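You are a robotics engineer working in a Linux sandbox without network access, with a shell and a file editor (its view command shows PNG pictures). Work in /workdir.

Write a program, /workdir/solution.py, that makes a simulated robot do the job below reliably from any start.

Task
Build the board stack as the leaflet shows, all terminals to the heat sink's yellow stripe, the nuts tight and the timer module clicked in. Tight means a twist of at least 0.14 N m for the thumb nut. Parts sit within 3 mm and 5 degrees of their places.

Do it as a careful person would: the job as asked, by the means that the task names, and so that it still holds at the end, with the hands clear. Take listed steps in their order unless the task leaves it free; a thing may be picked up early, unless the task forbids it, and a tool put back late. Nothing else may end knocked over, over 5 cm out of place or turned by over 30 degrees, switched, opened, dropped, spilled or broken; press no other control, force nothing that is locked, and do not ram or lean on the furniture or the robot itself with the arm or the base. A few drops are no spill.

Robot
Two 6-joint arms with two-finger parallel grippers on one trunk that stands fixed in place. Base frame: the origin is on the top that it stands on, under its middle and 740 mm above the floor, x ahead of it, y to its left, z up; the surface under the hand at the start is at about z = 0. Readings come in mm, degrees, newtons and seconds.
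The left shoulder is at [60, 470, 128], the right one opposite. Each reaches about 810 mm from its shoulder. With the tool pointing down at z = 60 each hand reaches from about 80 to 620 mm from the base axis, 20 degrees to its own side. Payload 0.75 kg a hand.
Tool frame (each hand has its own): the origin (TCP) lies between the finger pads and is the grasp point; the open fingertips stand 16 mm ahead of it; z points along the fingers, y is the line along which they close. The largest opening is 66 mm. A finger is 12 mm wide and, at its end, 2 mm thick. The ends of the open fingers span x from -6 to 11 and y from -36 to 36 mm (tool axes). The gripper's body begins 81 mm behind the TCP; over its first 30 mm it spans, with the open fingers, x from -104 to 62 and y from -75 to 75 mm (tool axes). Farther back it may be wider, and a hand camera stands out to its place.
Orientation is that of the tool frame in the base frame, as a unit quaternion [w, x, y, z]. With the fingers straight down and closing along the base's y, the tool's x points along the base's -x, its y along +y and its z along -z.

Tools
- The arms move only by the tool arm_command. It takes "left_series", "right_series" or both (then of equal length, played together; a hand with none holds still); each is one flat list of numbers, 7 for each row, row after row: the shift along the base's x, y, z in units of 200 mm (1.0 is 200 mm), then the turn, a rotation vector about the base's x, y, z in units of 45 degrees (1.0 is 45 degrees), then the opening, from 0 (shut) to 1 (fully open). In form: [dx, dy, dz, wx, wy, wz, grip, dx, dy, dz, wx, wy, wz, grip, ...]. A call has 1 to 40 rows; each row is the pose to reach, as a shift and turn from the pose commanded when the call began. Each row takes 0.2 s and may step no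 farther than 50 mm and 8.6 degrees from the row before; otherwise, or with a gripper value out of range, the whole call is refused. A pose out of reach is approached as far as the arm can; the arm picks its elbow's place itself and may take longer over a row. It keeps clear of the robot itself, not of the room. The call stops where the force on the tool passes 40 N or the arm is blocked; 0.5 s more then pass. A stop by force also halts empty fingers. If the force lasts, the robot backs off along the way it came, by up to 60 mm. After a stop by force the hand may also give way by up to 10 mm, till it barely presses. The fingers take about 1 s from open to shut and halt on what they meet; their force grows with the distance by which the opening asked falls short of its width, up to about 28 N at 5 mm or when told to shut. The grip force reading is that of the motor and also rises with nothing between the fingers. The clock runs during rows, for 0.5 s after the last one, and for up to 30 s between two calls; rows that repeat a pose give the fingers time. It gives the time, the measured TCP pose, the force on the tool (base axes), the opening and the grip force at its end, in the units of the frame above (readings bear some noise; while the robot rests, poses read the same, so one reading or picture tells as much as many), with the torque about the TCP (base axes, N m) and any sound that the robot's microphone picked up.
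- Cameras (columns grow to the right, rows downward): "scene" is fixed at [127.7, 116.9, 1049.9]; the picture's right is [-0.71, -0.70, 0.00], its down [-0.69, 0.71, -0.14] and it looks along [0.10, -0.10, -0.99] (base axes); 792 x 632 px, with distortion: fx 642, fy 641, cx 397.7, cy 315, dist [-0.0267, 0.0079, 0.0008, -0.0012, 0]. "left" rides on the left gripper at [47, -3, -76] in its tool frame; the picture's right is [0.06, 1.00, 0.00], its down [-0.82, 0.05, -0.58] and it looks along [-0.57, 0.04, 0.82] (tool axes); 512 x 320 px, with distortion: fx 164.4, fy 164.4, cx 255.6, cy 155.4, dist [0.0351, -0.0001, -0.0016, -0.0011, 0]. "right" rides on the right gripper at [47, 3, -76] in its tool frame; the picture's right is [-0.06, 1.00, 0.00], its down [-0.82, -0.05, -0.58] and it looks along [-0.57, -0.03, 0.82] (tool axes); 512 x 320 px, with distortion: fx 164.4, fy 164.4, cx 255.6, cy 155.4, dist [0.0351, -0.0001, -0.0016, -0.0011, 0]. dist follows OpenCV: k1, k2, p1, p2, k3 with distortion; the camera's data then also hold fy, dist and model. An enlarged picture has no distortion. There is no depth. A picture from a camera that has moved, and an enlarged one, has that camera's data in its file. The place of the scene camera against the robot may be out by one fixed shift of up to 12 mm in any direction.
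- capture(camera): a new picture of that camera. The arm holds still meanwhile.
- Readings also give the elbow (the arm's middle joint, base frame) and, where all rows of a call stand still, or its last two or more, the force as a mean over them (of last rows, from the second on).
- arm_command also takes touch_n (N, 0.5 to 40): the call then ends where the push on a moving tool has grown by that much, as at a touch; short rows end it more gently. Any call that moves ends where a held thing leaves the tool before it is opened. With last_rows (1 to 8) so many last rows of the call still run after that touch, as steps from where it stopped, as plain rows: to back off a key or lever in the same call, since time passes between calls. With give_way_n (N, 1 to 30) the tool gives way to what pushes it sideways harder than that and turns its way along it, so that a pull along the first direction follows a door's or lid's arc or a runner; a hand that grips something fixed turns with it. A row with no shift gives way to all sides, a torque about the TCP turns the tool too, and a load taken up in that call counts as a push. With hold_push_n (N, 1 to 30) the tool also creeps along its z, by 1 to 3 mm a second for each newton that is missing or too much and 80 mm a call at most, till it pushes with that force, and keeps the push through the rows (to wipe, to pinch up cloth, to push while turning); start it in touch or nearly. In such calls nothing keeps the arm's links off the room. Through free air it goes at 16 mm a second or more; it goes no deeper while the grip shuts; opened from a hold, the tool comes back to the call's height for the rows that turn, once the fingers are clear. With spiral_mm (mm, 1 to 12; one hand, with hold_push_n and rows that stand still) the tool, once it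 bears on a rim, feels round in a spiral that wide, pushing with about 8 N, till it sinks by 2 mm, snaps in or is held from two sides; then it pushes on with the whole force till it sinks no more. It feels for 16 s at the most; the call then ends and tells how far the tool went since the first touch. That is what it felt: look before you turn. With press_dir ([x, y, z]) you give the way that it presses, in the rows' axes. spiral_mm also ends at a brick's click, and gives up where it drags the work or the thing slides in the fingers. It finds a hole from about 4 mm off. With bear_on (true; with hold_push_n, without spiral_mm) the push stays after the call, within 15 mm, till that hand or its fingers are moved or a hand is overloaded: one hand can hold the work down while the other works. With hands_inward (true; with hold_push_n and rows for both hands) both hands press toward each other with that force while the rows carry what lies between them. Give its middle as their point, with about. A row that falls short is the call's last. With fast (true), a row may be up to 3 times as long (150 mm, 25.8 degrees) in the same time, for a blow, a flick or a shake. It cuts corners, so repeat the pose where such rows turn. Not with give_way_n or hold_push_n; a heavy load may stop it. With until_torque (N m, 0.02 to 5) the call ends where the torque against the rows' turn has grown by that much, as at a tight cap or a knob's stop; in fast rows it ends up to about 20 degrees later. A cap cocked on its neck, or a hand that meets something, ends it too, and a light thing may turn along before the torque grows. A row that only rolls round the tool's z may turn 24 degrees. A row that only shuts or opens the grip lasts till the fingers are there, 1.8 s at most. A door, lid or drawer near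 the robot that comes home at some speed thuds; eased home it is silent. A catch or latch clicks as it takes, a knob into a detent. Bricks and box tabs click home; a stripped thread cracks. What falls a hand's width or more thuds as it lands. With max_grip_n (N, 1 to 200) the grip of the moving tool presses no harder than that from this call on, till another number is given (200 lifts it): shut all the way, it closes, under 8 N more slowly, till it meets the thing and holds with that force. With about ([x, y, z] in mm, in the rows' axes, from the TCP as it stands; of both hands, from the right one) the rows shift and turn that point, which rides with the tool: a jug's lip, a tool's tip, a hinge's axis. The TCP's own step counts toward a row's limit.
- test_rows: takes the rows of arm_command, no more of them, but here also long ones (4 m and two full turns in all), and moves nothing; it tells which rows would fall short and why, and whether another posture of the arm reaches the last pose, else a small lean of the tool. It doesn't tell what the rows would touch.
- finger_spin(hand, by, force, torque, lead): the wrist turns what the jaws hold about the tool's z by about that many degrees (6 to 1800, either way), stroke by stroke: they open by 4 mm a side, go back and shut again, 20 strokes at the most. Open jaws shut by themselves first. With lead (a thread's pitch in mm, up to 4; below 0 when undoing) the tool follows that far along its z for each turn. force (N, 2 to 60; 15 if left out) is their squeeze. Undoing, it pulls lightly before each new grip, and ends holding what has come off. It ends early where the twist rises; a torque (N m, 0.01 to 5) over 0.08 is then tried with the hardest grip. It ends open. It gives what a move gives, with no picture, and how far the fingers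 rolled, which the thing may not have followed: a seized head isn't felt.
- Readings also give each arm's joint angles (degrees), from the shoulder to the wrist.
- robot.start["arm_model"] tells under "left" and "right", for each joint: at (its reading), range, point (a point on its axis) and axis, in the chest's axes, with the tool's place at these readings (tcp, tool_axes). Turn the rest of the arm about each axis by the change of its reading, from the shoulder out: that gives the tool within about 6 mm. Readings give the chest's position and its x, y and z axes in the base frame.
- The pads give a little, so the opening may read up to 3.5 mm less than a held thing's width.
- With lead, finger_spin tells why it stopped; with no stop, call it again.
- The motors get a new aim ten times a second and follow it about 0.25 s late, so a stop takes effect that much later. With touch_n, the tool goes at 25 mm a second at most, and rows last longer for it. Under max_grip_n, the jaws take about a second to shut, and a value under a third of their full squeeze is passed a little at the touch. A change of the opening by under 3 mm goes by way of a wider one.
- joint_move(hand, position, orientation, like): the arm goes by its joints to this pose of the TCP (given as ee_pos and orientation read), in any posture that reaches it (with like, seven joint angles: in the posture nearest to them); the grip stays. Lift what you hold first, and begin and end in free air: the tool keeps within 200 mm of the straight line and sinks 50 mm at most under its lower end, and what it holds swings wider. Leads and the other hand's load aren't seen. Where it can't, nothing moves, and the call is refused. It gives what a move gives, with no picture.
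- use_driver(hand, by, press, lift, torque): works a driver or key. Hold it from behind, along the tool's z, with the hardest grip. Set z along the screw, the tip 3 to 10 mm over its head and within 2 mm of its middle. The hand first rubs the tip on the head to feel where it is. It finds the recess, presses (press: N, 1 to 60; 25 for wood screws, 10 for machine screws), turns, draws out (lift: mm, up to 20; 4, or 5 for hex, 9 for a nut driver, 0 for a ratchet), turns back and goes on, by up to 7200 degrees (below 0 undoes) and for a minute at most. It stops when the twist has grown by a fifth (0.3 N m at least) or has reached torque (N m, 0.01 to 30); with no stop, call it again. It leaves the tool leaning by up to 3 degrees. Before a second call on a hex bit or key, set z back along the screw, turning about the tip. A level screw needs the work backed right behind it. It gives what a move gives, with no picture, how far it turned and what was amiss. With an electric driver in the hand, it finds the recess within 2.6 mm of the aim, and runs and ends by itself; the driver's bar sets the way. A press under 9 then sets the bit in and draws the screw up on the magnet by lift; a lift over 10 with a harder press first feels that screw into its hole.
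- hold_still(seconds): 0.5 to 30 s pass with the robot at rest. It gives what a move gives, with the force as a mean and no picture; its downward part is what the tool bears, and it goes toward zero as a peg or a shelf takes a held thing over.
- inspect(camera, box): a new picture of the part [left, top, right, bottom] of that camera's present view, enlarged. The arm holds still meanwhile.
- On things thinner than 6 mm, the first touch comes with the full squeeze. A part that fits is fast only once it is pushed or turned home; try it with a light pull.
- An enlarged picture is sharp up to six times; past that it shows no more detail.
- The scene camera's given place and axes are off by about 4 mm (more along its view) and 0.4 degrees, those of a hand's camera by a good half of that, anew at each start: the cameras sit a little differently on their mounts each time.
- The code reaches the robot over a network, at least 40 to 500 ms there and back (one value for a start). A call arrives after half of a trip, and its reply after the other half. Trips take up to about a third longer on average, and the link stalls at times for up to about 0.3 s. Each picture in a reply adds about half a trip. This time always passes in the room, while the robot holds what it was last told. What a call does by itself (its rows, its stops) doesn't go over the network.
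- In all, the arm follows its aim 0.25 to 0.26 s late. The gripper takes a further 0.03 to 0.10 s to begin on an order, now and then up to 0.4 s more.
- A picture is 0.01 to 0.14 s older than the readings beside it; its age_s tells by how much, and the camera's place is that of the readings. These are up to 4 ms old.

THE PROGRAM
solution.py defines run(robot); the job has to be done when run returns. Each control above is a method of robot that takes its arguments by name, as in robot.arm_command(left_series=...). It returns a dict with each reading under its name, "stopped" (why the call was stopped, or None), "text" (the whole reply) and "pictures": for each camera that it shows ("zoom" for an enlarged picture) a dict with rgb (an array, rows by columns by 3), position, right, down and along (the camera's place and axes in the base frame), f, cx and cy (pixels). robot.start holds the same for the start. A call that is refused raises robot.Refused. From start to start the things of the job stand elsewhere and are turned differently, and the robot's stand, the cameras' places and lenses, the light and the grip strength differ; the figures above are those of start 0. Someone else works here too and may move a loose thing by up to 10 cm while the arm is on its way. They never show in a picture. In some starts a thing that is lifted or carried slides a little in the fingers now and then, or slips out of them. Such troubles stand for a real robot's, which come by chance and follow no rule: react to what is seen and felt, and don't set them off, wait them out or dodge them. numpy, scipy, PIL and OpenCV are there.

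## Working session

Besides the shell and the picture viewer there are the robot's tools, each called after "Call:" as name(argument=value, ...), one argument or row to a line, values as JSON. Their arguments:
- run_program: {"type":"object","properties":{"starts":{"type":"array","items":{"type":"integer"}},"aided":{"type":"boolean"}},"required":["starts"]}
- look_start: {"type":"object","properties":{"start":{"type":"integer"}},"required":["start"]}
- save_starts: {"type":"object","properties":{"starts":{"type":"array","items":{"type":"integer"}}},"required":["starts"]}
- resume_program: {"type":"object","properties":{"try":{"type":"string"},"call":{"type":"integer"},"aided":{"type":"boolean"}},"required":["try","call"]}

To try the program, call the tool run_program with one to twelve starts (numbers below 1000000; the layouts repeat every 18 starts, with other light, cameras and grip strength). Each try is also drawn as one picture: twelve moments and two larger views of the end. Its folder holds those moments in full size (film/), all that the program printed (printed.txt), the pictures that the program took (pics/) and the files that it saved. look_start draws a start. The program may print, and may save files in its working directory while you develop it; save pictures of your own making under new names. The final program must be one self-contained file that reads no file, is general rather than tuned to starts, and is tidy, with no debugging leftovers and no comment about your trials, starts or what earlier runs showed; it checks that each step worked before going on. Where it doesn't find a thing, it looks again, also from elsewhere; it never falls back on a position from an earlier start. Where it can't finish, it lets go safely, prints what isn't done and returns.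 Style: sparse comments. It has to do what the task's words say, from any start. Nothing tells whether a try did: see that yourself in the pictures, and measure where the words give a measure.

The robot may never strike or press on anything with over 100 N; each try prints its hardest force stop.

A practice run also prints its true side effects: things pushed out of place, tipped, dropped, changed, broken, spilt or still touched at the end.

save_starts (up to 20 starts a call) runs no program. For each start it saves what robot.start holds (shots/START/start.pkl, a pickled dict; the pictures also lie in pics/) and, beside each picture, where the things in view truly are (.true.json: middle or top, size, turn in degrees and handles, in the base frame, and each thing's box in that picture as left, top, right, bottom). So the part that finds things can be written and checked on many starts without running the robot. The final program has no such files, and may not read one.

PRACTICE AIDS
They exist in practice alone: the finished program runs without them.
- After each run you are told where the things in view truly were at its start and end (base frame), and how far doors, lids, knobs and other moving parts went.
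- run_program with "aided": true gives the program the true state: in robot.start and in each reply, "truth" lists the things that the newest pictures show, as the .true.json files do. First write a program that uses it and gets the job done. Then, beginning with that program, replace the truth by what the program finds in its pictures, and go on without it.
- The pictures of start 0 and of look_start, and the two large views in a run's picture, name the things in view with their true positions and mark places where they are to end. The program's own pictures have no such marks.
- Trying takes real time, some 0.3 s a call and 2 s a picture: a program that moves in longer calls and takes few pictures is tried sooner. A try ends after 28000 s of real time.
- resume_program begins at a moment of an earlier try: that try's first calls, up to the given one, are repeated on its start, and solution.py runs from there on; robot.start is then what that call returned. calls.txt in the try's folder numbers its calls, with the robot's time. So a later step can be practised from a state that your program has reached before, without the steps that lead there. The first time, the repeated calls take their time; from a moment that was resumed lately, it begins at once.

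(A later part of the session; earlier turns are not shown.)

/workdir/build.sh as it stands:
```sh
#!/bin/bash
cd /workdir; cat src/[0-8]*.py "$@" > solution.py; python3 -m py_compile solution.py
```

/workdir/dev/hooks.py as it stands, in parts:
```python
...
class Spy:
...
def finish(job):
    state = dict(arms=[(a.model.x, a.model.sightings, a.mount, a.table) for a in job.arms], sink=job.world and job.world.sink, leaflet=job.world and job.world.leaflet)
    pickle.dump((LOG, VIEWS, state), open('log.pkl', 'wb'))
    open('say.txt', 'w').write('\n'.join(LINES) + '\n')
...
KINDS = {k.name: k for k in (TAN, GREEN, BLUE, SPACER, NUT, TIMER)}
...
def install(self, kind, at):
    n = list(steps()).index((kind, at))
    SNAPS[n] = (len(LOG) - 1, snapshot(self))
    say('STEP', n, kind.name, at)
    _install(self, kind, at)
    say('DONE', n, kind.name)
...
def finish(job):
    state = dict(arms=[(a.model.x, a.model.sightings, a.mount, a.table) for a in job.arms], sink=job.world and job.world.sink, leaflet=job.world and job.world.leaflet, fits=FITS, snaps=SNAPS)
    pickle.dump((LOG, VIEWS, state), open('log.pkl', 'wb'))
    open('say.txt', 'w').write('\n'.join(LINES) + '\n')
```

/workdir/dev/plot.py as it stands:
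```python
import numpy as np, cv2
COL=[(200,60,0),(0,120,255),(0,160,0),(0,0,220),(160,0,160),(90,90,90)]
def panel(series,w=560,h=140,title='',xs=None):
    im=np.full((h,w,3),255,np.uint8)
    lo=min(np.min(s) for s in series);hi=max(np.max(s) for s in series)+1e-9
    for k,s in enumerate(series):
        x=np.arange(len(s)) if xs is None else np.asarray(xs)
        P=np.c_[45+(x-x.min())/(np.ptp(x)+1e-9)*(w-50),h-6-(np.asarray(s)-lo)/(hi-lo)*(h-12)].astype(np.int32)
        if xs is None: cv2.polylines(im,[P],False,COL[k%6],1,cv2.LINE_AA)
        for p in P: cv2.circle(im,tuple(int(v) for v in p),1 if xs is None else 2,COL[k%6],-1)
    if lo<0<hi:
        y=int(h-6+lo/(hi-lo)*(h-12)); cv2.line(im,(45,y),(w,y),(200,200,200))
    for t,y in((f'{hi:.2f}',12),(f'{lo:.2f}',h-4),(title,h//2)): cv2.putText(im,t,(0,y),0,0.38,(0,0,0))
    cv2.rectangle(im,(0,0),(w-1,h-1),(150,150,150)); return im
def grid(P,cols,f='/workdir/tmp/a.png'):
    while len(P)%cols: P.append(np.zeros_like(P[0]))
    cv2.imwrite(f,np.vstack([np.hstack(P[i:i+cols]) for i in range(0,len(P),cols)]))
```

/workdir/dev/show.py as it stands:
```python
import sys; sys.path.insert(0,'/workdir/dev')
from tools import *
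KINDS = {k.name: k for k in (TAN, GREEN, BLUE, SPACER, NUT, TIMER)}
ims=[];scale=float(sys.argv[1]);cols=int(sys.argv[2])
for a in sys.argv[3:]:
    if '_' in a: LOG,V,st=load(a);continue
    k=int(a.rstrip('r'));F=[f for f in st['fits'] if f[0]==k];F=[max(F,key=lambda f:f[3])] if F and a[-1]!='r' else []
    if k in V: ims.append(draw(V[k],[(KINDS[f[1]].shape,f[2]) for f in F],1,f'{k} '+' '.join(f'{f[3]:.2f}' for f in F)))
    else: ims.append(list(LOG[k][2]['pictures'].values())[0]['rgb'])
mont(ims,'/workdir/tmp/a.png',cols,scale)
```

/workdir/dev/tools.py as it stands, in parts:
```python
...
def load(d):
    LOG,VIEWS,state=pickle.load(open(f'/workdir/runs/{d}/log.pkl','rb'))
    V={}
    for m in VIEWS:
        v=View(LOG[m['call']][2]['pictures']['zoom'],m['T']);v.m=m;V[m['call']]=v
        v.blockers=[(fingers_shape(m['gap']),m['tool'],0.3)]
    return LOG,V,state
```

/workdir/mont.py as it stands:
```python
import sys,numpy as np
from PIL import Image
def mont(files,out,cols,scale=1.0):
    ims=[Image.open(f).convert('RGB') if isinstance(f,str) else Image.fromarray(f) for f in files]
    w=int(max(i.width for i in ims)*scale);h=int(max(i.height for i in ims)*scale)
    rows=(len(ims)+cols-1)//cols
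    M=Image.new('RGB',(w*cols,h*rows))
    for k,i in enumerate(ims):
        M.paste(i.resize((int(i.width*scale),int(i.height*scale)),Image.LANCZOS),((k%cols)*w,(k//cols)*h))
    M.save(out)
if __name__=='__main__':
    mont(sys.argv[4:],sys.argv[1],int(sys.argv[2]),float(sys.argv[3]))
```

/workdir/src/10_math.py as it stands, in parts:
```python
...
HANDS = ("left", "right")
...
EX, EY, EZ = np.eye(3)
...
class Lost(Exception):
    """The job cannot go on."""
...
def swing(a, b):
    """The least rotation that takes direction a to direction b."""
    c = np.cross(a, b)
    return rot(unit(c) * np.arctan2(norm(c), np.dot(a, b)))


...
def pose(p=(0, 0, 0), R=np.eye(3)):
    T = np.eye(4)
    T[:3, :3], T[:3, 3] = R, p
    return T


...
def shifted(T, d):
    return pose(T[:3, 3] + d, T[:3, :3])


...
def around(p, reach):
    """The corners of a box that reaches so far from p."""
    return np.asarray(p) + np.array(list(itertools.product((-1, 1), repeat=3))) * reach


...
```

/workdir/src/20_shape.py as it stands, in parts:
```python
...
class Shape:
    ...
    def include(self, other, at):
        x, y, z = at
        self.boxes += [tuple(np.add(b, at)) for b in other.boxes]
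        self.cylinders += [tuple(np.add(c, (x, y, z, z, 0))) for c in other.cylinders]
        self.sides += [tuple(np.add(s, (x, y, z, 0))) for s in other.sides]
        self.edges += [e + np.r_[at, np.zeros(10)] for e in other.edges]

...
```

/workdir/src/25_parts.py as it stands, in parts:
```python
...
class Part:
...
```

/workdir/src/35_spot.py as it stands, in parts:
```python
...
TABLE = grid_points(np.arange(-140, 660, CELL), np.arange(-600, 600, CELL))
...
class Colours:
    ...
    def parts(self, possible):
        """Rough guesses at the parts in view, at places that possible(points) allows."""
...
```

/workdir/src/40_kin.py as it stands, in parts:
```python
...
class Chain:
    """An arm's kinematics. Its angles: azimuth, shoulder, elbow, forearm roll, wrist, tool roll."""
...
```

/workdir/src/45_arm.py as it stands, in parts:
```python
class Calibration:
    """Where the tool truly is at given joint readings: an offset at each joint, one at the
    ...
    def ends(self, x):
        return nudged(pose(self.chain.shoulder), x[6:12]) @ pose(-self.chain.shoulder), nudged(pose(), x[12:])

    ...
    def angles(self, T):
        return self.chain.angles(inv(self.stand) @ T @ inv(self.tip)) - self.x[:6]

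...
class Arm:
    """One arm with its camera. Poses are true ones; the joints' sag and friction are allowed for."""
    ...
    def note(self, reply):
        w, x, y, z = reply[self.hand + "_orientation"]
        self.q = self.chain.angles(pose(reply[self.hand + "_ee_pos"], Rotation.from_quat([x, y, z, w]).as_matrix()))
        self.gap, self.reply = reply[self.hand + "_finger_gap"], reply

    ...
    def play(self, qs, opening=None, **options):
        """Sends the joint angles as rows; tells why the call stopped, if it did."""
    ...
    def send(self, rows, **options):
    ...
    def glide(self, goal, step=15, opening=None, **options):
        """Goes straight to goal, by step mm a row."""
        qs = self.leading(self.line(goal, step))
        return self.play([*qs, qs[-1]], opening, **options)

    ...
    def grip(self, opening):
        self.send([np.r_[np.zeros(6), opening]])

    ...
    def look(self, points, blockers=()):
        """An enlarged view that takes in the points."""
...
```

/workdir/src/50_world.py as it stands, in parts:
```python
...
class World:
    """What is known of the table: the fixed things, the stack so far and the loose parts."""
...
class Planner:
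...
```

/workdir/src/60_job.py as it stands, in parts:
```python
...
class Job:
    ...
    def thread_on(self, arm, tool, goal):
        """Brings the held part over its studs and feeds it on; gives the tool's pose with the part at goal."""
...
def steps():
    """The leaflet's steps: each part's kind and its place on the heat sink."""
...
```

```bash
cd /workdir; tail -40 runs/011_start1/say.txt; echo; tail -25 runs/011_start7/say.txt; tail -5 runs/011_start1/calls.txt; ls runs/011_start1
```

```text
 417.1 c282   refit blue board 0.88 204 [ 0.21 -1.32  0.07 -4.02  0.07  0.05] TRUTH stacking board [261.0, 39.0, 123.0] yaw -90.0 tilt 1
 424.7 c285   settle [ 0.15 -2.2   5.65 -0.37 -0.05 -0.12] elbow 65
 426.7 c286   glide [ 0.01 -0.07  0.67 -0.38 -0.19  0.15] F [0.7, -3.4, 2.5] gap 47.90
 427.6 c287   glide [-0.09  0.03  1.47 -0.38 -0.19  0.15] F [0.4, -1.6, 0.8] gap 47.90
 428.6 c288   grip 59.90 -> 59.80 0.10
 429.8 c289   glide [ 0.58  0.95 -0.98  0.02 -0.35 -0.18] F [-0.9, 1.4, -5.0] gap 59.80
 429.8 c290   refit blue board 0.96 239 [-0.04  1.03  0.61 -0.15 -0.03 -0.01] TRUTH stacking board [258.0, 42.0, 94.0] yaw -90.0 tilt 0
 431.1 c292 DONE 10 blue board
 431.1 c292 STEP 11 thumb nut (-63, 22, 93.0)
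 431.1 c292   plan thumb nut [334. -47.   9.] left 7.84  leans 0 0 [273.  98. 108.]
 433.0 c293   move left [325. -29.  79.] [ 1.33  3.22 -1.99  0.09  0.16  0.05]
 433.0 c294   fit_part thumb nut 0.96 102 [333.1 -46.6   7.3] yaw -0.0 tilt 0.1 TRUTH thumb nut [340.0, -41.0, 7.0] yaw -38.0 tilt 0
 433.0 c294   plan thumb nut [333. -47.   7.] left 7.32  leans 0 0 [273.  98. 108.]
 434.8 c295   move left [333. -47.  49.] [-2.07  1.07 -3.62 -0.09 -0.03 -0.02]
 437.2 c296   settle [-0.09  1.36 -0.22 -0.17 -0.1  -0.01] elbow 27
 437.2 c297   refit thumb nut 0.98 102 [-0.04 -0.2   0.47  0.    0.   -0.  ] TRUTH thumb nut [340.0, -41.0, 7.0] yaw -38.0 tilt 0
 438.9 c298   glide [-0.84  0.23 -2.67  0.06 -0.02  0.02] F [2.1, -1.8, 1.8] gap 33.40
 446.2 c301   settle [-0.73  0.63 -1.25  0.22 -0.02  0.03] elbow 30
 447.4 c302   grip 0.00 -> 18.50 33.20
 449.0 c303   glide [ 1.12 -1.37 -5.79  0.17  0.15  0.13] F [4.7, -9.7, -0.2] gap 18.50
 451.1 c304   move left [273.  98. 146.] [ 4.19 -0.59  3.7  -0.05 -0.04  0.28]
 451.1 c305   refit thumb nut 1.00 93 [ 0.23 -1.1  -0.46  0.12  0.29 -0.  ] TRUTH thumb nut [284.0, 102.0, 136.0] yaw -38.0 tilt 0
 451.1 c305   refit thumb nut 0.98 90 [ 0.23 -1.16 -0.7   2.16  0.25 -0.06] TRUTH thumb nut [284.0, 102.0, 136.0] yaw -38.0 tilt 0
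 451.1 c305   refit thumb nut 0.99 94 [ 0.24 -1.04 -0.21 -1.97  0.02 -0.  ] TRUTH thumb nut [284.0, 102.0, 136.0] yaw -38.0 tilt 0
 456.2 c307   settle [-0.48 -0.23  1.52  0.19  0.15  0.28] elbow 81
 457.6 c308   glide [ 0.63  0.16  2.11 -0.06  0.1   0.06] F [-1.2, -0.2, 16.1] gap 18.40
 457.6 c308 Traceback (most recent call last):
  File "solution.py", line 1631, in run
    job.install(kind, at)
    ~~~~~~~~~~~^^^^^^^^^^
  File "solution.py", line 1618, in install
    _install(self, kind, at)
    ~~~~~~~~^^^^^^^^^^^^^^^^
  File "solution.py", line 1491, in install
    {NUT: self.screw_on, TIMER: self.plug_in}.get(kind, self.stack_up)(move.arm, move.put, goal)
    ~~~~~~~~~~~~~~~~~~~~~~~~~~~~~~~~~~~~~~~~~~~~~~~~~~~~~~~~~~~~~~~~~~^^^^^^^^^^^^^^^^^^^^^^^^^^
  File "solution.py", line 1512, in screw_on
    raise Lost("nut")
<run_path>.Lost: nut


 450.6 c296   refit thumb nut 0.98 102 [-0.06  0.02  0.04  0.01 -0.01 -0.  ] TRUTH thumb nut [88.0, 91.0, 7.0] yaw -97.0 tilt 0
 452.5 c297   glide [-0.59  1.07  0.33  0.25  0.13  0.24] F [0.8, -0.6, 2.5] gap 33.70
 460.0 c300   settle [-0.64 -0.53  0.3  -0.16  0.05  0.  ] elbow 99
 461.0 c301   grip 0.00 -> 18.70 32.90
 462.8 c302   glide [ 0.24  0.83 -3.51  0.56 -0.14  0.14] F [-0.2, -0.7, -3.5] gap 18.70
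 465.0 c303   move left [275. 100. 146.] [ 1.79  0.17 -7.06  0.7  -0.04  0.09]
 465.0 c304   refit thumb nut 0.99 91 [0.09 0.08 0.12 0.03 0.08 0.01] TRUTH thumb nut [282.0, 105.0, 123.0] yaw -65.0 tilt 1
 465.0 c304   refit thumb nut 0.96 89 [ 0.08  0.07 -0.05  1.62  1.13  0.01] TRUTH thumb nut [282.0, 105.0, 123.0] yaw -65.0 tilt 1
 465.0 c304   refit thumb nut 0.97 89 [ 0.1   0.01  0.19 -1.58 -0.96 -0.06] TRUTH thumb nut [282.0, 105.0, 123.0] yaw -65.0 tilt 1
 472.8 c307   settle [-1.06 -1.15  0.76 -0.03  0.15  0.28] elbow 77
 474.2 c308   glide [-0.13 -0.09  2.23 -0.09  0.04 -0.19] F [-2.0, 0.0, 15.6] gap 18.70
 474.2 c308 Traceback (most recent call last):
  File "solution.py", line 1631, in run
    job.install(kind, at)
    ~~~~~~~~~~~^^^^^^^^^^
  File "solution.py", line 1618, in install
    _install(self, kind, at)
    ~~~~~~~~^^^^^^^^^^^^^^^^
  File "solution.py", line 1491, in install
    {NUT: self.screw_on, TIMER: self.plug_in}.get(kind, self.stack_up)(move.arm, move.put, goal)
    ~~~~~~~~~~~~~~~~~~~~~~~~~~~~~~~~~~~~~~~~~~~~~~~~~~~~~~~~~~~~~~~~~~^^^^^^^^^^^^^^^^^^^^^^^^^^
  File "solution.py", line 1512, in screw_on
    raise Lost("nut")
<run_path>.Lost: nut

304 451.1 s arm_command
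305 451.1 s inspect
306 453.8 s arm_command
307 456.2 s arm_command
308 457.6 s arm_command
calls.txt
film
film.png
log.pkl
pics
printed.txt
say.txt
solution.py
```

```bash
cd /workdir; python3 - <<'E'
import sys; sys.path.insert(0,'dev')
from tools import *
LOG,V,st=load('011_start1')
print(LOG[-1][2]['text'])
print({k:v for k,v in LOG[-1][2].items() if k not in('text','pictures')})
print(sorted(V)[-8:])
print([k for k in LOG[0][2]])
E
```

```text
t: 457.6
left_ee_pos: [276.7, 104.0, 115.1]
left_orientation: [0.016, 0.696, 0.717, -0.034]
left_ft_force: [-1.2, -0.2, 16.1]
left_ft_torque: [0.27, 0.14, 0.03]
left_finger_gap: 18.4
left_gripper_force: 32.8
left_joint angles: [57.8, 13.9, 0.0, 93.6, 3.5, 69.9, -31.7]
left_elbow: [127.0, 359.2, 405.0]
right_ee_pos: [311.8, -408.0, 215.5]
right_orientation: [-0.021, -0.088, 0.995, 0.035]
right_ft_force: [0.0, -1.1, 0.2]
right_ft_torque: [-0.02, -0.01, 0.0]
right_finger_gap: 66.0
right_gripper_force: 0.0
right_joint angles: [10.5, -17.5, 0.0, 110.9, 4.2, 88.7, 0.2]
right_elbow: [24.0, -478.5, 431.6]
left joints allow a turn about the tool's z of: [140.0, -200.0]
chest position: [0.0, -0.0, 128.1]
chest axes: [[1.0, 0.0, 0.0001], [0.0, 1.0, 0.0], [-0.0001, 0.0, 1.0]]
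{'stopped': None, 't': 457.6, 'left_ee_pos': [276.7, 104.0, 115.1], 'left_orientation': [0.016, 0.696, 0.717, -0.034], 'left_ft_force': [-1.2, -0.2, 16.1], 'left_ft_torque': [0.27, 0.14, 0.03], 'left_finger_gap': 18.4, 'left_gripper_force': 32.8, 'left_joint angles': [57.8, 13.9, 0.0, 93.6, 3.5, 69.9, -31.7], 'left_elbow': [127.0, 359.2, 405.0], 'right_ee_pos': [311.8, -408.0, 215.5], 'right_orientation': [-0.021, -0.088, 0.995, 0.035], 'right_ft_force': [0.0, -1.1, 0.2], 'right_ft_torque': [-0.02, -0.01, 0.0], 'right_finger_gap': 66.0, 'right_gripper_force': 0.0, 'right_joint angles': [10.5, -17.5, 0.0, 110.9, 4.2, 88.7, 0.2], 'right_elbow': [24.0, -478.5, 431.6], "left joints allow a turn about the tool's z of": [140.0, -200.0], 'chest position': [0.0, -0.0, 128.1], 'chest axes': [[1.0, 0.0, 0.0001], [0.0, 1.0, 0.0], [-0.0001, 0.0, 1.0]], 'truth': [{'name': 'stacking board', 'centre': [259.0, 41.0, 41.0], 'size': [140.0, 58.0, 17.0], 'yaw': -90.0, 'tilt': 0, 'foot_top_z': [32.0, 49.0]}, {'name': 'stacking board', 'centre': [258.0, 41.0, 68.0], 'size': [140.0, 58.0, 18.0], 'yaw': -90.0, 'tilt': 0, 'foot_top_z': [58.0, 77.0]}, {'name': 'stacking board', 'centre': [258.0, 41.0, 94.0], 'size': [140.0, 58.0, 18.0], 'yaw': -90.0, 'tilt': 0, 'foot_top_z': [85.0, 103.0]}, {'name': 'spacer', 'centre': [237.0, 104.0, 46.0], 'size': [12.0, 12.0, 24.0], 'yaw': 156.0, 'tilt': 0, 'foot_top_z': [34.0, 58.0]}, {'name': 'spacer', 'centre': [281.0, -23.0, 73.0], 'size': [12.0, 12.0, 24.0], 'yaw': -97.0, 'tilt': 0, 'foot_top_z': [61.0, 85.0]}, {'name': 'spacer', 'centre': [237.0, 103.0, 73.0], 'size': [12.0, 12.0, 24.0], 'yaw': -127.0, 'tilt': 0, 'foot_top_z': [61.0, 85.0]}, {'name': 'spacer', 'centre': [236.0, -23.0, 73.0], 'size': [12.0, 12.0, 24.0], 'yaw': 114.0, 'tilt': 0, 'foot_top_z':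 [61.0, 85.0]}, {'name': 'spacer', 'centre': [281.0, 104.0, 73.0], 'size': [12.0, 12.0, 24.0], 'yaw': -61.0, 'tilt': 0, 'foot_top_z': [61.0, 85.0]}, {'name': 'spacer', 'centre': [281.0, -23.0, 46.0], 'size': [12.0, 12.0, 24.0], 'yaw': 174.0, 'tilt': 0, 'foot_top_z': [34.0, 58.0]}, {'name': 'spacer', 'centre': [281.0, 104.0, 46.0], 'size': [12.0, 12.0, 24.0], 'yaw': -37.0, 'tilt': 0, 'foot_top_z': [34.0, 58.0]}, {'name': 'spacer', 'centre': [237.0, -23.0, 46.0], 'size': [12.0, 12.0, 24.0], 'yaw': -25.0, 'tilt': 0, 'foot_top_z': [34.0, 58.0]}, {'name': 'thumb nut', 'centre': [115.0, -223.0, 7.0], 'size': [20.0, 20.0, 14.0], 'yaw': 24.0, 'tilt': 0, 'foot_top_z': [0.0, 14.0]}, {'name': 'thumb nut', 'centre': [281.0, 104.0, 100.0], 'size': [20.0, 20.0, 14.0], 'yaw': -39.0, 'tilt': 0, 'foot_top_z': [93.0, 107.0]}, {'name': 'thumb nut', 'centre': [399.0, -152.0, 7.0], 'size': [20.0, 20.0, 14.0], 'yaw': 44.0, 'tilt': 0, 'foot_top_z': [0.0, 14.0]}, {'name': 'thumb nut', 'centre': [384.0, -90.0, 7.0], 'size': [20.0, 20.0, 14.0], 'yaw': 118.0, 'tilt': 0, 'foot_top_z': [0.0, 14.0]}, {'name': 'timer module', 'centre': [141.0, 34.0, 14.0], 'size': [26.0, 21.0, 28.0], 'yaw': -162.0, 'tilt': 0, 'foot_top_z': [0.0, 28.0]}]}
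[274, 277, 282, 290, 292, 294, 297, 305]
['stopped', 'text', 't', 'left_ee_pos', 'left_orientation', 'left_ft_force', 'left_ft_torque', 'left_finger_gap', 'left_gripper_force', 'left_joint angles', 'left_elbow', 'right_ee_pos', 'right_orientation', 'right_ft_force', 'right_ft_torque', 'right_finger_gap', 'right_gripper_force', 'right_joint angles', 'right_elbow', 'chest position', 'chest axes', 'truth', 'pictures', 'arm_model']
```

```bash
cd /workdir; cat > dev/mkresume.py <<'E'
import sys,pickle,base64
run,step=sys.argv[1],int(sys.argv[2])
LOG,V,st=pickle.load(open(f'/workdir/runs/{run}/log.pkl','rb'))
call,snap=st['snaps'][step]
print('resume at call',call+st.get('base',0))
open('/workdir/tmp/snap.py','w').write(f'''
import base64
SNAP, STEP = pickle.loads(base64.b64decode({base64.b64encode(snap)!r})), {step}
def restore(robot):
    job = Job.__new__(Job)
    job.robot, job.arms = robot, []
    for hand, (x, sightings, mount, stated, table, sent, opening, lens, chain) in zip(HANDS, SNAP['arms']):
        a = Arm.__new__(Arm)
        a.robot, a.hand, a.chain = robot, hand, Chain.__new__(Chain)
        a.chain.__dict__.update(chain)
        a.model = Calibration(a.chain)
        a.model.x, a.model.sightings = x, sightings
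        a.model.stand, a.model.tip = a.model.ends(x)
        a.mount, a.stated_mount, a.table, a.sent, a.opening, a.held, a.slack = mount, stated, table, sent, opening, None, 0.75 * a.FRICTION
        a.lens = dict(lens, rgb=np.zeros((320, 512, 3), np.uint8))
        a.note(robot.start)
        job.arms.append(a)
    w = job.world = World(SNAP['sink'], [a.chain.shoulder for a in job.arms])
    w.leaflet, w.bare = SNAP['leaflet'], np.unpackbits(SNAP['bare'])[:len(TABLE)].astype(bool)
    for name, T, fitted in SNAP['parts']:
        p = Part(KINDS[name], T); p.fitted = fitted; w.parts.append(p)
    for kind, at in list(steps())[:STEP]:
        w.stack.include(kind.shape, at)
    job.planner = Planner(w, job.arms)
    job.busy = SNAP['busy'] and job.arms[HANDS.index(SNAP['busy'])]
    job.searches = itertools.cycle(itertools.product(job.LOOKOUTS, job.arms))
    return job
''')
E
python3 dev/mkresume.py 011_start1 11
cat > dev/exp2.py <<'E'
def nut(r):
    return [(t['centre'], t['yaw'], t['tilt'], t['foot_top_z']) for t in r.get('truth', []) if t['name'] == 'thumb nut' and t['centre'][2] > 50]
def run(robot):
    import traceback
    job = restore(Spy(robot))
    try:
        arm = job.arms[0]
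        for by in (180, 360, 720):
            r = job.robot.finger_spin(hand='left', by=by, lead=1.0, torque=0.2)
            arm.note(r)
            print([l for l in r['text'].split('\n') if not l.startswith(('right', 'chest', 'truth', 'left_elb'))], nut(r), arm.T[:3, 3])
            v = arm.look(around(arm.T[:3, 3], 30))
            print(nut(LOG[-1][2]))
    except Exception as e:
        print(traceback.format_exc()[-900:])
    finally:
        finish(job)
E
./build.sh dev/hooks.py tmp/snap.py dev/exp2.py
```

```text
resume at call 292
```

Call:
resume_program(
  try="011_start1",
  call=308,
  aided=true,
)

```text
start 1: the program ran to its end; ended at 592 s after 6 calls; force stops 0; side effects: none; picture: runs/012_start1/film.png
truly, at the start (base frame, mm): stacking board middle [345.0, 257.0, 21.0], turned -178.0 degrees; stacking board middle [76.0, 220.0, 17.0], turned -79.0 degrees; stacking board middle [205.0, 266.0, 23.0], turned -74.0 degrees; spacer middle [385.0, 94.0, 12.0], turned 170.0 degrees; spacer middle [375.0, -271.0, 12.0], turned -124.0 degrees; spacer middle [300.0, -172.0, 18.0], turned -144.0 degrees; spacer middle [84.0, -272.0, 12.0], turned 125.0 degrees; spacer middle [386.0, -20.0, 12.0], turned -61.0 degrees; spacer middle [348.0, -115.0, 12.0], turned 159.0 degrees; spacer middle [80.0, -20.0, 12.0], turned -71.0 degrees; spacer middle [420.0, -209.0, 12.0], turned -56.0 degrees; thumb nut middle [115.0, -223.0, 7.0], turned 24.0 degrees; thumb nut middle [340.0, -41.0, 7.0], turned -38.0 degrees; thumb nut middle [399.0, -152.0, 7.0], turned 44.0 degrees; thumb nut middle [384.0, -90.0, 7.0], turned 118.0 degrees; timer module middle [141.0, 34.0, 14.0], turned -162.0 degrees
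truly, at the end (base frame, mm): stacking board middle [259.0, 41.0, 41.0], turned -90.0 degrees; stacking board middle [258.0, 41.0, 68.0], turned -90.0 degrees; stacking board middle [258.0, 40.0, 94.0], turned -90.0 degrees; spacer middle [235.0, 104.0, 46.0], turned 156.0 degrees; spacer middle [280.0, -22.0, 73.0], turned -96.0 degrees; spacer middle [236.0, 103.0, 73.0], turned -125.0 degrees; spacer middle [236.0, -23.0, 73.0], turned 114.0 degrees; spacer middle [280.0, 103.0, 73.0], turned -61.0 degrees; spacer middle [280.0, -23.0, 46.0], turned 175.0 degrees; spacer middle [280.0, 104.0, 46.0], turned -37.0 degrees; spacer middle [237.0, -23.0, 46.0], turned -25.0 degrees; thumb nut middle [115.0, -223.0, 7.0], turned 24.0 degrees; thumb nut middle [280.0, 104.0, 97.0], turned -158.0 degrees; thumb nut middle [399.0, -152.0, 7.0], turned 44.0 degrees; thumb nut middle [384.0, -90.0, 7.0], turned 118.0 degrees; timer module middle [141.0, 34.0, 14.0], turned -162.0 degrees
['t: 510.5', 'left_ee_pos: [275.7, 100.9, 121.6]', 'left_orientation: [0.01, 0.688, 0.725, -0.035]', 'left_ft_force: [1.5, -2.1, 1.8]', 'left_mean force: [1.74, -2.43, 1.29]', 'left_ft_torque: [0.05, 0.05, 0.0]', 'left_finger_gap: 65.4', 'left_gripper_force: 0.1', 'left_joint angles: [58.0, 14.3, 0.0, 91.8, 3.7, 71.9, -30.1]', 'fingers rolled: 180.0', 'strokes: 3'] [([281.0, 103.0, 99.0], 138.0, 0, [92.0, 106.0])] [272.89  96.57 119.68]
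[([281.0, 103.0, 99.0], 138.0, 0, [92.0, 106.0])]
['t: 540.1', 'left_ee_pos: [275.8, 101.9, 121.1]', 'left_orientation: [0.006, 0.677, 0.735, -0.035]', 'left_ft_force: [-1.8, 3.5, -0.6]', 'left_mean force: [-2.65, 4.08, -2.07]', 'left_ft_torque: [-0.19, -0.06, 0.09]', 'left_finger_gap: 30.0', 'left_gripper_force: 0.0', 'left_joint angles: [57.9, 14.3, 0.0, 91.8, 3.9, 72.1, -28.5]', 'fingers rolled: 360.0', 'strokes: 4'] [([279.0, 104.0, 98.0], 140.0, 0, [91.0, 105.0])] [273.    97.6  119.19]
[([279.0, 104.0, 98.0], 140.0, 0, [91.0, 105.0])]
['t: 592.3', 'left_ee_pos: [276.1, 100.9, 122.1]', 'left_orientation: [-0.011, 0.198, 0.98, -0.034]', 'left_ft_force: [0.8, -0.3, 2.6]', 'left_mean force: [0.28, -0.19, 1.28]', 'left_ft_torque: [0.12, 0.11, -0.03]', 'left_finger_gap: 0.1', 'left_gripper_force: 1.8', 'left_joint angles: [58.0, 14.5, 0.0, 91.4, 3.7, 72.3, 34.1]', 'fingers rolled: 660.0', 'strokes: 5', 'stopped: the grip shut on nothing'] [([280.0, 104.0, 97.0], -158.0, 0, [90.0, 104.0])] [273.39  97.1  120.18]
[([280.0, 104.0, 97.0], -158.0, 0, [90.0, 104.0])]
```

```bash
cd /workdir; cat > dev/exp2.py <<'E'
def nut(r):
    return [(t['centre'], t['yaw'], t['tilt']) for t in r.get('truth', []) if t['name'] == 'thumb nut' and t['centre'][2] > 50]
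def show(arm, what):
    r = arm.reply; h = arm.hand
    print(what, r['t'], (arm.T[:3, 3] - GOAL[0][:3, 3]).round(2), 'q5', np.degrees(arm.q[5]).round(1), 'lag', np.degrees(arm.chain.angles(arm.sent)[5] - arm.q[5]).round(1), 'F', r[h + '_ft_force'], 'Tz', r[h + '_ft_torque'][2], 'gap', arm.gap, nut(r), r['stopped'] or '', [l for l in r['text'].split('\n') if 'sound' in l or 'hear' in l] or '')
GOAL = [None]
def roll(arm, by, step, gaps=None, **k):
    n = int(np.ceil(abs(by) / step))
    z = arm.sent[:3, 2]
    return arm.send([np.r_[0, 0, 0, z * np.radians(a), arm.opening] for a in np.linspace(0, by, n + 1)[1:]], **k)
def screw_on(self, arm, tool, goal):
    GOAL[0] = goal
    q = arm.model.angles(tool); low = arm.chain.limits[5, 0] + np.radians(20); q[5] = low
    print('limits', np.degrees(arm.chain.limits[5]))
    tool = self.thread_on(arm, arm.model.tool(q), goal)
    print('held', arm.held.T[:3, 3])
    show(arm, 'on')
    roll(arm, 270, 22.5, until_torque=0.2)
    show(arm, 'first')
    here = arm.T
    arm.glide(shifted(here, 6 * EZ), 3)
    show(arm, 'pull')
    arm.play([arm.model.angles(here)] * 2)
    show(arm, 'relax')
    for i in range(11):
        arm.grip(arm.gap + 6)
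        show(arm, 'open')
        roll(arm, np.degrees(low - arm.q[5]), 22.5)
        arm.grip(0)
        show(arm, 'shut')
        stop = roll(arm, 270, 22.5, until_torque=0.2)
        show(arm, 'turn')
        if stop:
            break
        q = arm.model.angles(pose((*goal[:2, 3], arm.T[2, 3] - 0.4), swing(arm.T[:3, 2], -EZ) @ arm.T[:3, :3]))
        arm.play([q])
    for i in range(8):
        roll(arm, 4, 4)
        show(arm, 'more')
    arm.look(around(arm.T[:3, 3], 30))
    raise Lost('end')
Job.screw_on = screw_on
def run(robot):
    import traceback
    job = restore(Spy(robot))
    try:
        for kind, at in list(steps())[STEP:]:
            job.install(kind, at)
    except Exception as e:
        print(traceback.format_exc()[-400:])
    finally:
        finish(job)
E
./build.sh dev/hooks.py tmp/snap.py dev/exp2.py
```

```text
(no output)
```

Call:
resume_program(
  try="011_start1",
  call=292,
  aided=true,
)

```text
start 1: the program ran to its end; ended at 487 s after 36 calls; force stops 0; side effects: stack nut2 is still touched; stack blue is still touched; picture: runs/013_start1/film.png
truly, at the start (base frame, mm): stacking board middle [345.0, 257.0, 21.0], turned -178.0 degrees; stacking board middle [76.0, 220.0, 17.0], turned -79.0 degrees; stacking board middle [205.0, 266.0, 23.0], turned -74.0 degrees; spacer middle [385.0, 94.0, 12.0], turned 170.0 degrees; spacer middle [375.0, -271.0, 12.0], turned -124.0 degrees; spacer middle [300.0, -172.0, 18.0], turned -144.0 degrees; spacer middle [84.0, -272.0, 12.0], turned 125.0 degrees; spacer middle [386.0, -20.0, 12.0], turned -61.0 degrees; spacer middle [348.0, -115.0, 12.0], turned 159.0 degrees; spacer middle [80.0, -20.0, 12.0], turned -71.0 degrees; spacer middle [420.0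, -209.0, 12.0], turned -56.0 degrees; thumb nut middle [115.0, -223.0, 7.0], turned 24.0 degrees; thumb nut middle [340.0, -41.0, 7.0], turned -38.0 degrees; thumb nut middle [399.0, -152.0, 7.0], turned 44.0 degrees; thumb nut middle [384.0, -90.0, 7.0], turned 118.0 degrees; timer module middle [141.0, 34.0, 14.0], turned -162.0 degrees
truly, at the end (base frame, mm): stacking board middle [257.0, 41.0, 42.0], turned -91.0 degrees; stacking board middle [255.0, 40.0, 69.0], turned -91.0 degrees; stacking board middle [254.0, 39.0, 96.0], turned -91.0 degrees; spacer middle [235.0, 103.0, 48.0], turned 155.0 degrees; spacer middle [276.0, -23.0, 75.0], turned -99.0 degrees; spacer middle [234.0, 103.0, 74.0], turned -128.0 degrees; spacer middle [233.0, -23.0, 73.0], turned 114.0 degrees; spacer middle [278.0, 103.0, 76.0], turned -62.0 degrees; spacer middle [278.0, -23.0, 49.0], turned 174.0 degrees; spacer middle [279.0, 103.0, 49.0], turned -38.0 degrees; spacer middle [234.0, -23.0, 47.0], turned -26.0 degrees; thumb nut middle [115.0, -223.0, 7.0], turned 24.0 degrees; thumb nut middle [277.0, 103.0, 101.0], turned 103.0 degrees; thumb nut middle [399.0, -152.0, 7.0], turned 44.0 degrees; thumb nut middle [384.0, -90.0, 7.0], turned 118.0 degrees; timer module middle [141.0, 34.0, 14.0], turned -162.0 degrees
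.0, 105.0], -125.0, 2)]  
open 464.1 [ 2.1  -3.43 26.9 ] q5 111.8 lag 0.9 F [-0.3, 0.6, 1.2] Tz 0.02 gap 24.5 [([280.0, 102.0, 99.0], -126.0, 0)]  
shut 468.1 [ 0.89 -1.72 17.59] q5 -154.0 lag -0.2 F [0.7, -4.2, 0.0] Tz 0.06 gap 18.6 [([282.0, 102.0, 100.0], -98.0, 1)]  
turn 471.1 [ 0.9  -1.97 18.17] q5 113.9 lag 2.0 F [0.8, -2.2, 2.8] Tz 0.05 gap 18.6 [([282.0, 103.0, 99.0], -10.0, 1)]  
open 472.9 [ 0.53 -2.26 17.01] q5 114.5 lag 1.3 F [2.9, -4.5, 0.4] Tz -0.05 gap 24.3 [([281.0, 103.0, 99.0], -10.0, 0)]  
shut 476.9 [-5.26 -3.82 16.86] q5 -96.7 lag -1.5 F [2.6, -1.5, 0.2] Tz -0.97 gap 18.1 [([279.0, 102.0, 102.0], -11.0, 1)]  
turn 480.3 [-1.81 -4.19 15.9 ] q5 160.3 lag 0.0 F [-2.2, 2.7, -0.7] Tz -0.04 gap 17.6 [([276.0, 103.0, 100.0], 101.0, 2)] stopped in row 12 (left hand): the torque grew by the amount asked; the commanded pose is now the measured one 
more 481.1 [-1.02 -3.88 16.01] q5 161.4 lag 2.9 F [0.7, -1.7, 0.0] Tz 0.66 gap 17.6 [([277.0, 103.0, 100.0], 100.0, 2)]  
more 481.9 [-0.83 -3.96 16.09] q5 162.9 lag 5.4 F [1.0, -2.6, -0.1] Tz 1.21 gap 17.5 [([277.0, 103.0, 100.0], 100.0, 2)]  
more 482.6 [-0.9  -4.21 16.11] q5 165.2 lag 7.1 F [0.9, -2.0, -0.4] Tz 1.76 gap 17.5 [([276.0, 103.0, 101.0], 101.0, 3)]  
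more 483.8 [-0.61 -4.52 16.4 ] q5 165.4 lag 0.0 F [-0.4, 1.8, 0.8] Tz 0.34 gap 17.1 [([277.0, 103.0, 101.0], 102.0, 2)] stopped in row 1 (left hand): the arm was blocked (hand on something outside); the commanded pose is now the measured one 
more 484.5 [-0.42 -4.61 16.39] q5 165.4 lag 4.1 F [-0.5, -1.9, -0.6] Tz 1.14 gap 17.1 [([277.0, 103.0, 101.0], 102.0, 2)]  
more 485.3 [-0.18 -4.78 16.32] q5 166.8 lag 6.6 F [-0.6, -1.9, -0.3] Tz 1.9 gap 16.8 [([277.0, 103.0, 101.0], 102.0, 2)]  
more 486.5 [ 0.   -4.78 16.21] q5 166.5 lag 0.0 F [-0.6, 1.1, -0.7] Tz 0.32 gap 16.8 [([277.0, 103.0, 101.0], 103.0, 2)] stopped in row 1 (left hand): the arm was blocked (hand on something outside); the commanded pose is now the measured one 
more 487.2 [ 0.09 -4.87 16.19] q5 166.5 lag 4.0 F [-0.1, -0.3, -0.6] Tz 1.14 gap 16.8 [([277.0, 103.0, 101.0], 103.0, 2)]  
618, in install
    _install(self, kind, at)
    ~~~~~~~~^^^^^^^^^^^^^^^^
  File "solution.py", line 1491, in install
    {NUT: self.screw_on, TIMER: self.plug_in}.get(kind, self.stack_up)(move.arm, move.put, goal)
    ~~~~~~~~~~~~~~~~~~~~~~~~~~~~~~~~~~~~~~~~~~~~~~~~~~~~~~~~~~~~~~~~~~^^^^^^^^^^^^^^^^^^^^^^^^^^
  File "solution.py", line 1692, in screw_on
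    raise Lost('end')
<run_path>.Lost: end
```

```bash
cd /workdir; head -12 runs/013_start1/printed.txt; cat runs/013_start1/say.txt | head -24; python3 dev/show.py 1 2 013_start1 13r 36r
```

```text
limits [-175.05  174.95]
held [-1.32  0.24 15.71]
on 457.8 [ 0.   -1.72 22.68] q5 -155.4 lag -0.1 F [-0.3, -0.8, 11.5] Tz 0.0 gap 18.5 [([281.0, 104.0, 100.0], 148.0, 0)]  
first 460.8 [ 1.74 -0.97 21.22] q5 112.7 lag 1.9 F [0.2, -1.7, 11.7] Tz 0.01 gap 18.4 [([281.0, 104.0, 99.0], -124.0, 0)]  
pull 462.1 [-2.61 -4.49 31.99] q5 111.9 lag 0.9 F [-5.3, 1.8, -10.7] Tz 0.0 gap 18.4 [([277.0, 100.0, 109.0], -126.0, 3)]  
relax 463.1 [ 0.4  -4.33 27.18] q5 111.8 lag 0.9 F [0.3, -1.6, -2.1] Tz -0.02 gap 18.4 [([280.0, 101.0, 105.0], -125.0, 2)]  
open 464.1 [ 2.1  -3.43 26.9 ] q5 111.8 lag 0.9 F [-0.3, 0.6, 1.2] Tz 0.02 gap 24.5 [([280.0, 102.0, 99.0], -126.0, 0)]  
shut 468.1 [ 0.89 -1.72 17.59] q5 -154.0 lag -0.2 F [0.7, -4.2, 0.0] Tz 0.06 gap 18.6 [([282.0, 102.0, 100.0], -98.0, 1)]  
turn 471.1 [ 0.9  -1.97 18.17] q5 113.9 lag 2.0 F [0.8, -2.2, 2.8] Tz 0.05 gap 18.6 [([282.0, 103.0, 99.0], -10.0, 1)]  
open 472.9 [ 0.53 -2.26 17.01] q5 114.5 lag 1.3 F [2.9, -4.5, 0.4] Tz -0.05 gap 24.3 [([281.0, 103.0, 99.0], -10.0, 0)]  
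shut 476.9 [-5.26 -3.82 16.86] q5 -96.7 lag -1.5 F [2.6, -1.5, 0.2] Tz -0.97 gap 18.1 [([279.0, 102.0, 102.0], -11.0, 1)]  
turn 480.3 [-1.81 -4.19 15.9 ] q5 160.3 lag 0.0 F [-2.2, 2.7, -0.7] Tz -0.04 gap 17.6 [([276.0, 103.0, 100.0], 101.0, 2)] stopped in row 12 (left hand): the torque grew by the amount asked; the commanded pose is now the measured one 
   0.0 c0 STEP 11 thumb nut (-63, 22, 93.0)
   0.0 c0   plan thumb nut [334. -47.   9.] left 7.84  leans 0 0 [273.  98. 108.]
 433.0 c1   move left [325. -29.  79.] [ 0.93  1.4   0.36 -0.4  -0.    0.05]
 433.0 c2   fit_part thumb nut 0.96 101 [333.2 -46.4   7.1] yaw -0.0 tilt 0.1 TRUTH thumb nut [340.0, -41.0, 7.0] yaw -38.0 tilt 0
 433.0 c2   plan thumb nut [333. -46.   7.] left 7.34  leans 0 0 [273.  98. 108.]
 434.8 c3   move left [333. -46.  49.] [-1.56  1.93 -4.23  0.08 -0.14  0.15]
 437.2 c4   settle [ 0.12  1.93  0.25 -0.08 -0.13  0.08] elbow 28
 437.2 c5   refit thumb nut 0.98 102 [ 0.05 -0.19  0.4   0.    0.   -0.  ] TRUTH thumb nut [340.0, -41.0, 7.0] yaw -38.0 tilt 0
 438.8 c6   glide [-0.65  1.6  -3.18 -0.01  0.29  0.18] F [-4.6, 10.1, 3.0] gap 33.80
 441.2 c7   settle [ 0.15  0.58  1.32 -0.25  0.04  0.03] elbow 30
 442.4 c8   grip 0.00 -> 18.50 33.50
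 444.0 c9   glide [ 0.07 -0.54 -8.84  0.73  0.4   0.05] F [6.5, -9.9, -0.7] gap 18.50
 448.9 c10   move left [273.  98. 146.] [ 2.61 -3.26  2.55  2.74  1.26 -0.13]
 448.9 c11   refit thumb nut 1.00 86 [-0.33  0.99 -0.04 -0.06  0.05  0.01] TRUTH thumb nut [282.0, 104.0, 132.0] yaw 148.0 tilt 3
 448.9 c11   refit thumb nut 0.97 83 [-0.34  1.05 -0.31 -2.22 -0.22  0.17] TRUTH thumb nut [282.0, 104.0, 132.0] yaw 148.0 tilt 3
 448.9 c11   refit thumb nut 0.99 85 [-0.32  0.96  0.14  1.66  0.16 -0.12] TRUTH thumb nut [282.0, 104.0, 132.0] yaw 148.0 tilt 3
 456.4 c14   settle [-0.52 -0.76  1.74 -0.19 -0.11 -0.13] elbow 78
 457.8 c15   glide [-0.35 -0.35  1.97  0.19  0.16 -0.01] F [-0.3, -0.8, 11.5] gap 18.50
 462.1 c17   glide [-4.35 -3.53  4.77  0.8  -0.   -0.13] F [-5.3, 1.8, -10.7] gap 18.40
 464.1 c19   grip 24.40 -> 24.50 0.10
 468.1 c21   grip 0.00 -> 18.60 33.00
 472.9 c24   grip 24.30 -> 24.30 0.10
 475.9 c25 STOPPED arm_command stopped in row 12 (left hand): the arm was blocked (hand on something outside); the commanded pose is now the measured one
 476.9 c26   grip 0.00 -> 18.10 33.00Traceback (most recent call last):
  File "/workdir/dev/show.py", line 9, in <module>
    else: ims.append(list(LOG[k][2]['pictures'].values())[0]['rgb'])
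                     ~~~~~~~~~~~~~~~~~~~~~~~~~~~~~~~~~~~~^^^
IndexError: list index out of range
```

View /workdir/tmp/a.png

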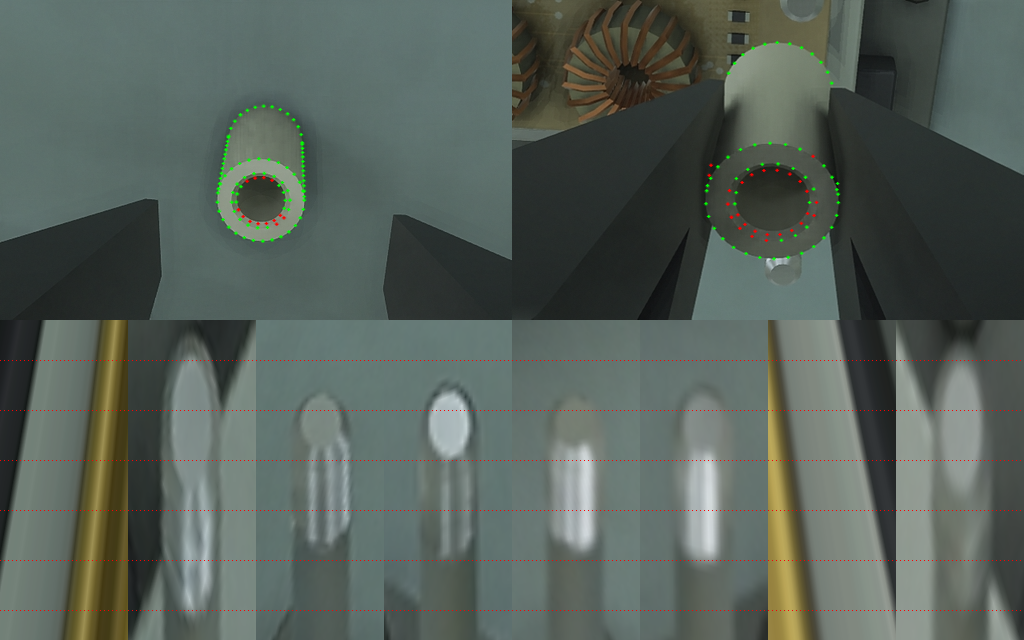

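```bash
cd /workdir; python3 - <<'E'
import sys; sys.path.insert(0,'dev')
from tools import *
LOG,V,st=load('013_start1')
print(sorted(V),len(LOG))
for k in (15,16,17,18,19,21,22,25,26,27):
    r=LOG[k][2]
    print(k,[(t['centre'],t['yaw'],t['tilt']) for t in r['truth'] if t['name'].startswith('stacking')], r['left_joint angles'])
print(sorted([t['centre'] for t in LOG[17][2]['truth'] if t['name']=='spacer']))
E
ls runs/013_start1/film; python3 dev/show.py 1 2 013_start1 11r 36r 2>&1 | tail -1
```

```text
[2, 5, 11, 36] 37
15 [([259.0, 41.0, 41.0], -90.0, 0), ([258.0, 41.0, 68.0], -90.0, 0), ([258.0, 41.0, 94.0], -90.0, 0)] [58.8, 15.7, 0.0, 90.4, 2.0, 73.1, 155.4]
16 [([259.0, 41.0, 41.0], -90.0, 0), ([258.0, 41.0, 68.0], -90.0, 0), ([258.0, 41.0, 94.0], -90.0, 0)] [59.1, 16.7, 0.0, 89.4, 0.6, 74.8, -112.7]
17 [([257.0, 40.0, 48.0], -90.0, 3), ([255.0, 39.0, 75.0], -90.0, 3), ([254.0, 38.0, 101.0], -90.0, 3)] [60.0, 16.7, 0.0, 87.2, 0.2, 77.6, -112.0]
18 [([259.0, 40.0, 44.0], -90.0, 2), ([258.0, 39.0, 71.0], -90.0, 2), ([257.0, 38.0, 97.0], -90.0, 2)] [60.0, 17.2, 0.0, 87.5, -0.6, 76.7, -111.7]
19 [([259.0, 40.0, 41.0], -90.0, 0), ([258.0, 39.0, 68.0], -90.0, 0), ([259.0, 40.0, 94.0], -90.0, 0)] [59.8, 17.2, 0.0, 87.5, -0.6, 76.7, -111.8]
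21 [([259.0, 40.0, 41.0], -90.0, 1), ([259.0, 40.0, 68.0], -90.0, 1), ([260.0, 40.0, 94.0], -90.0, 1)] [59.2, 17.6, 0.0, 88.8, 0.9, 75.2, 153.9]
22 [([259.0, 41.0, 41.0], -90.0, 1), ([259.0, 40.0, 68.0], -90.0, 1), ([260.0, 40.0, 95.0], -90.0, 1)] [59.7, 18.4, 0.0, 87.6, -0.4, 77.0, -114.0]
25 [([258.0, 40.0, 43.0], -89.0, 1), ([258.0, 39.0, 69.0], -89.0, 1), ([260.0, 37.0, 98.0], -89.0, 6)] [59.3, 15.8, 0.0, 91.5, 2.8, 72.3, 98.1]
26 [([258.0, 40.0, 43.0], -89.0, 1), ([257.0, 39.0, 69.0], -89.0, 1), ([259.0, 38.0, 98.0], -89.0, 6)] [59.2, 15.8, 0.0, 91.5, 2.9, 71.9, 96.7]
27 [([256.0, 41.0, 42.0], -90.0, 2), ([255.0, 40.0, 69.0], -90.0, 2), ([253.0, 39.0, 96.0], -90.0, 2)] [59.3, 17.1, 0.0, 89.9, 1.5, 73.6, -160.2]
[[233.0, 101.0, 81.0], [234.0, -25.0, 76.0], [235.0, -24.0, 50.0], [235.0, 103.0, 55.0], [278.0, -25.0, 78.0], [278.0, 101.0, 83.0], [279.0, -24.0, 52.0], [279.0, 103.0, 57.0]]
00_0s.png
01_23s.png
02_46s.png
03_70s.png
04_96s.png
05_124s.png
06_165s.png
07_207s.png
08_258s.png
09_324s.png
10_401s.png
11_487s.png
```

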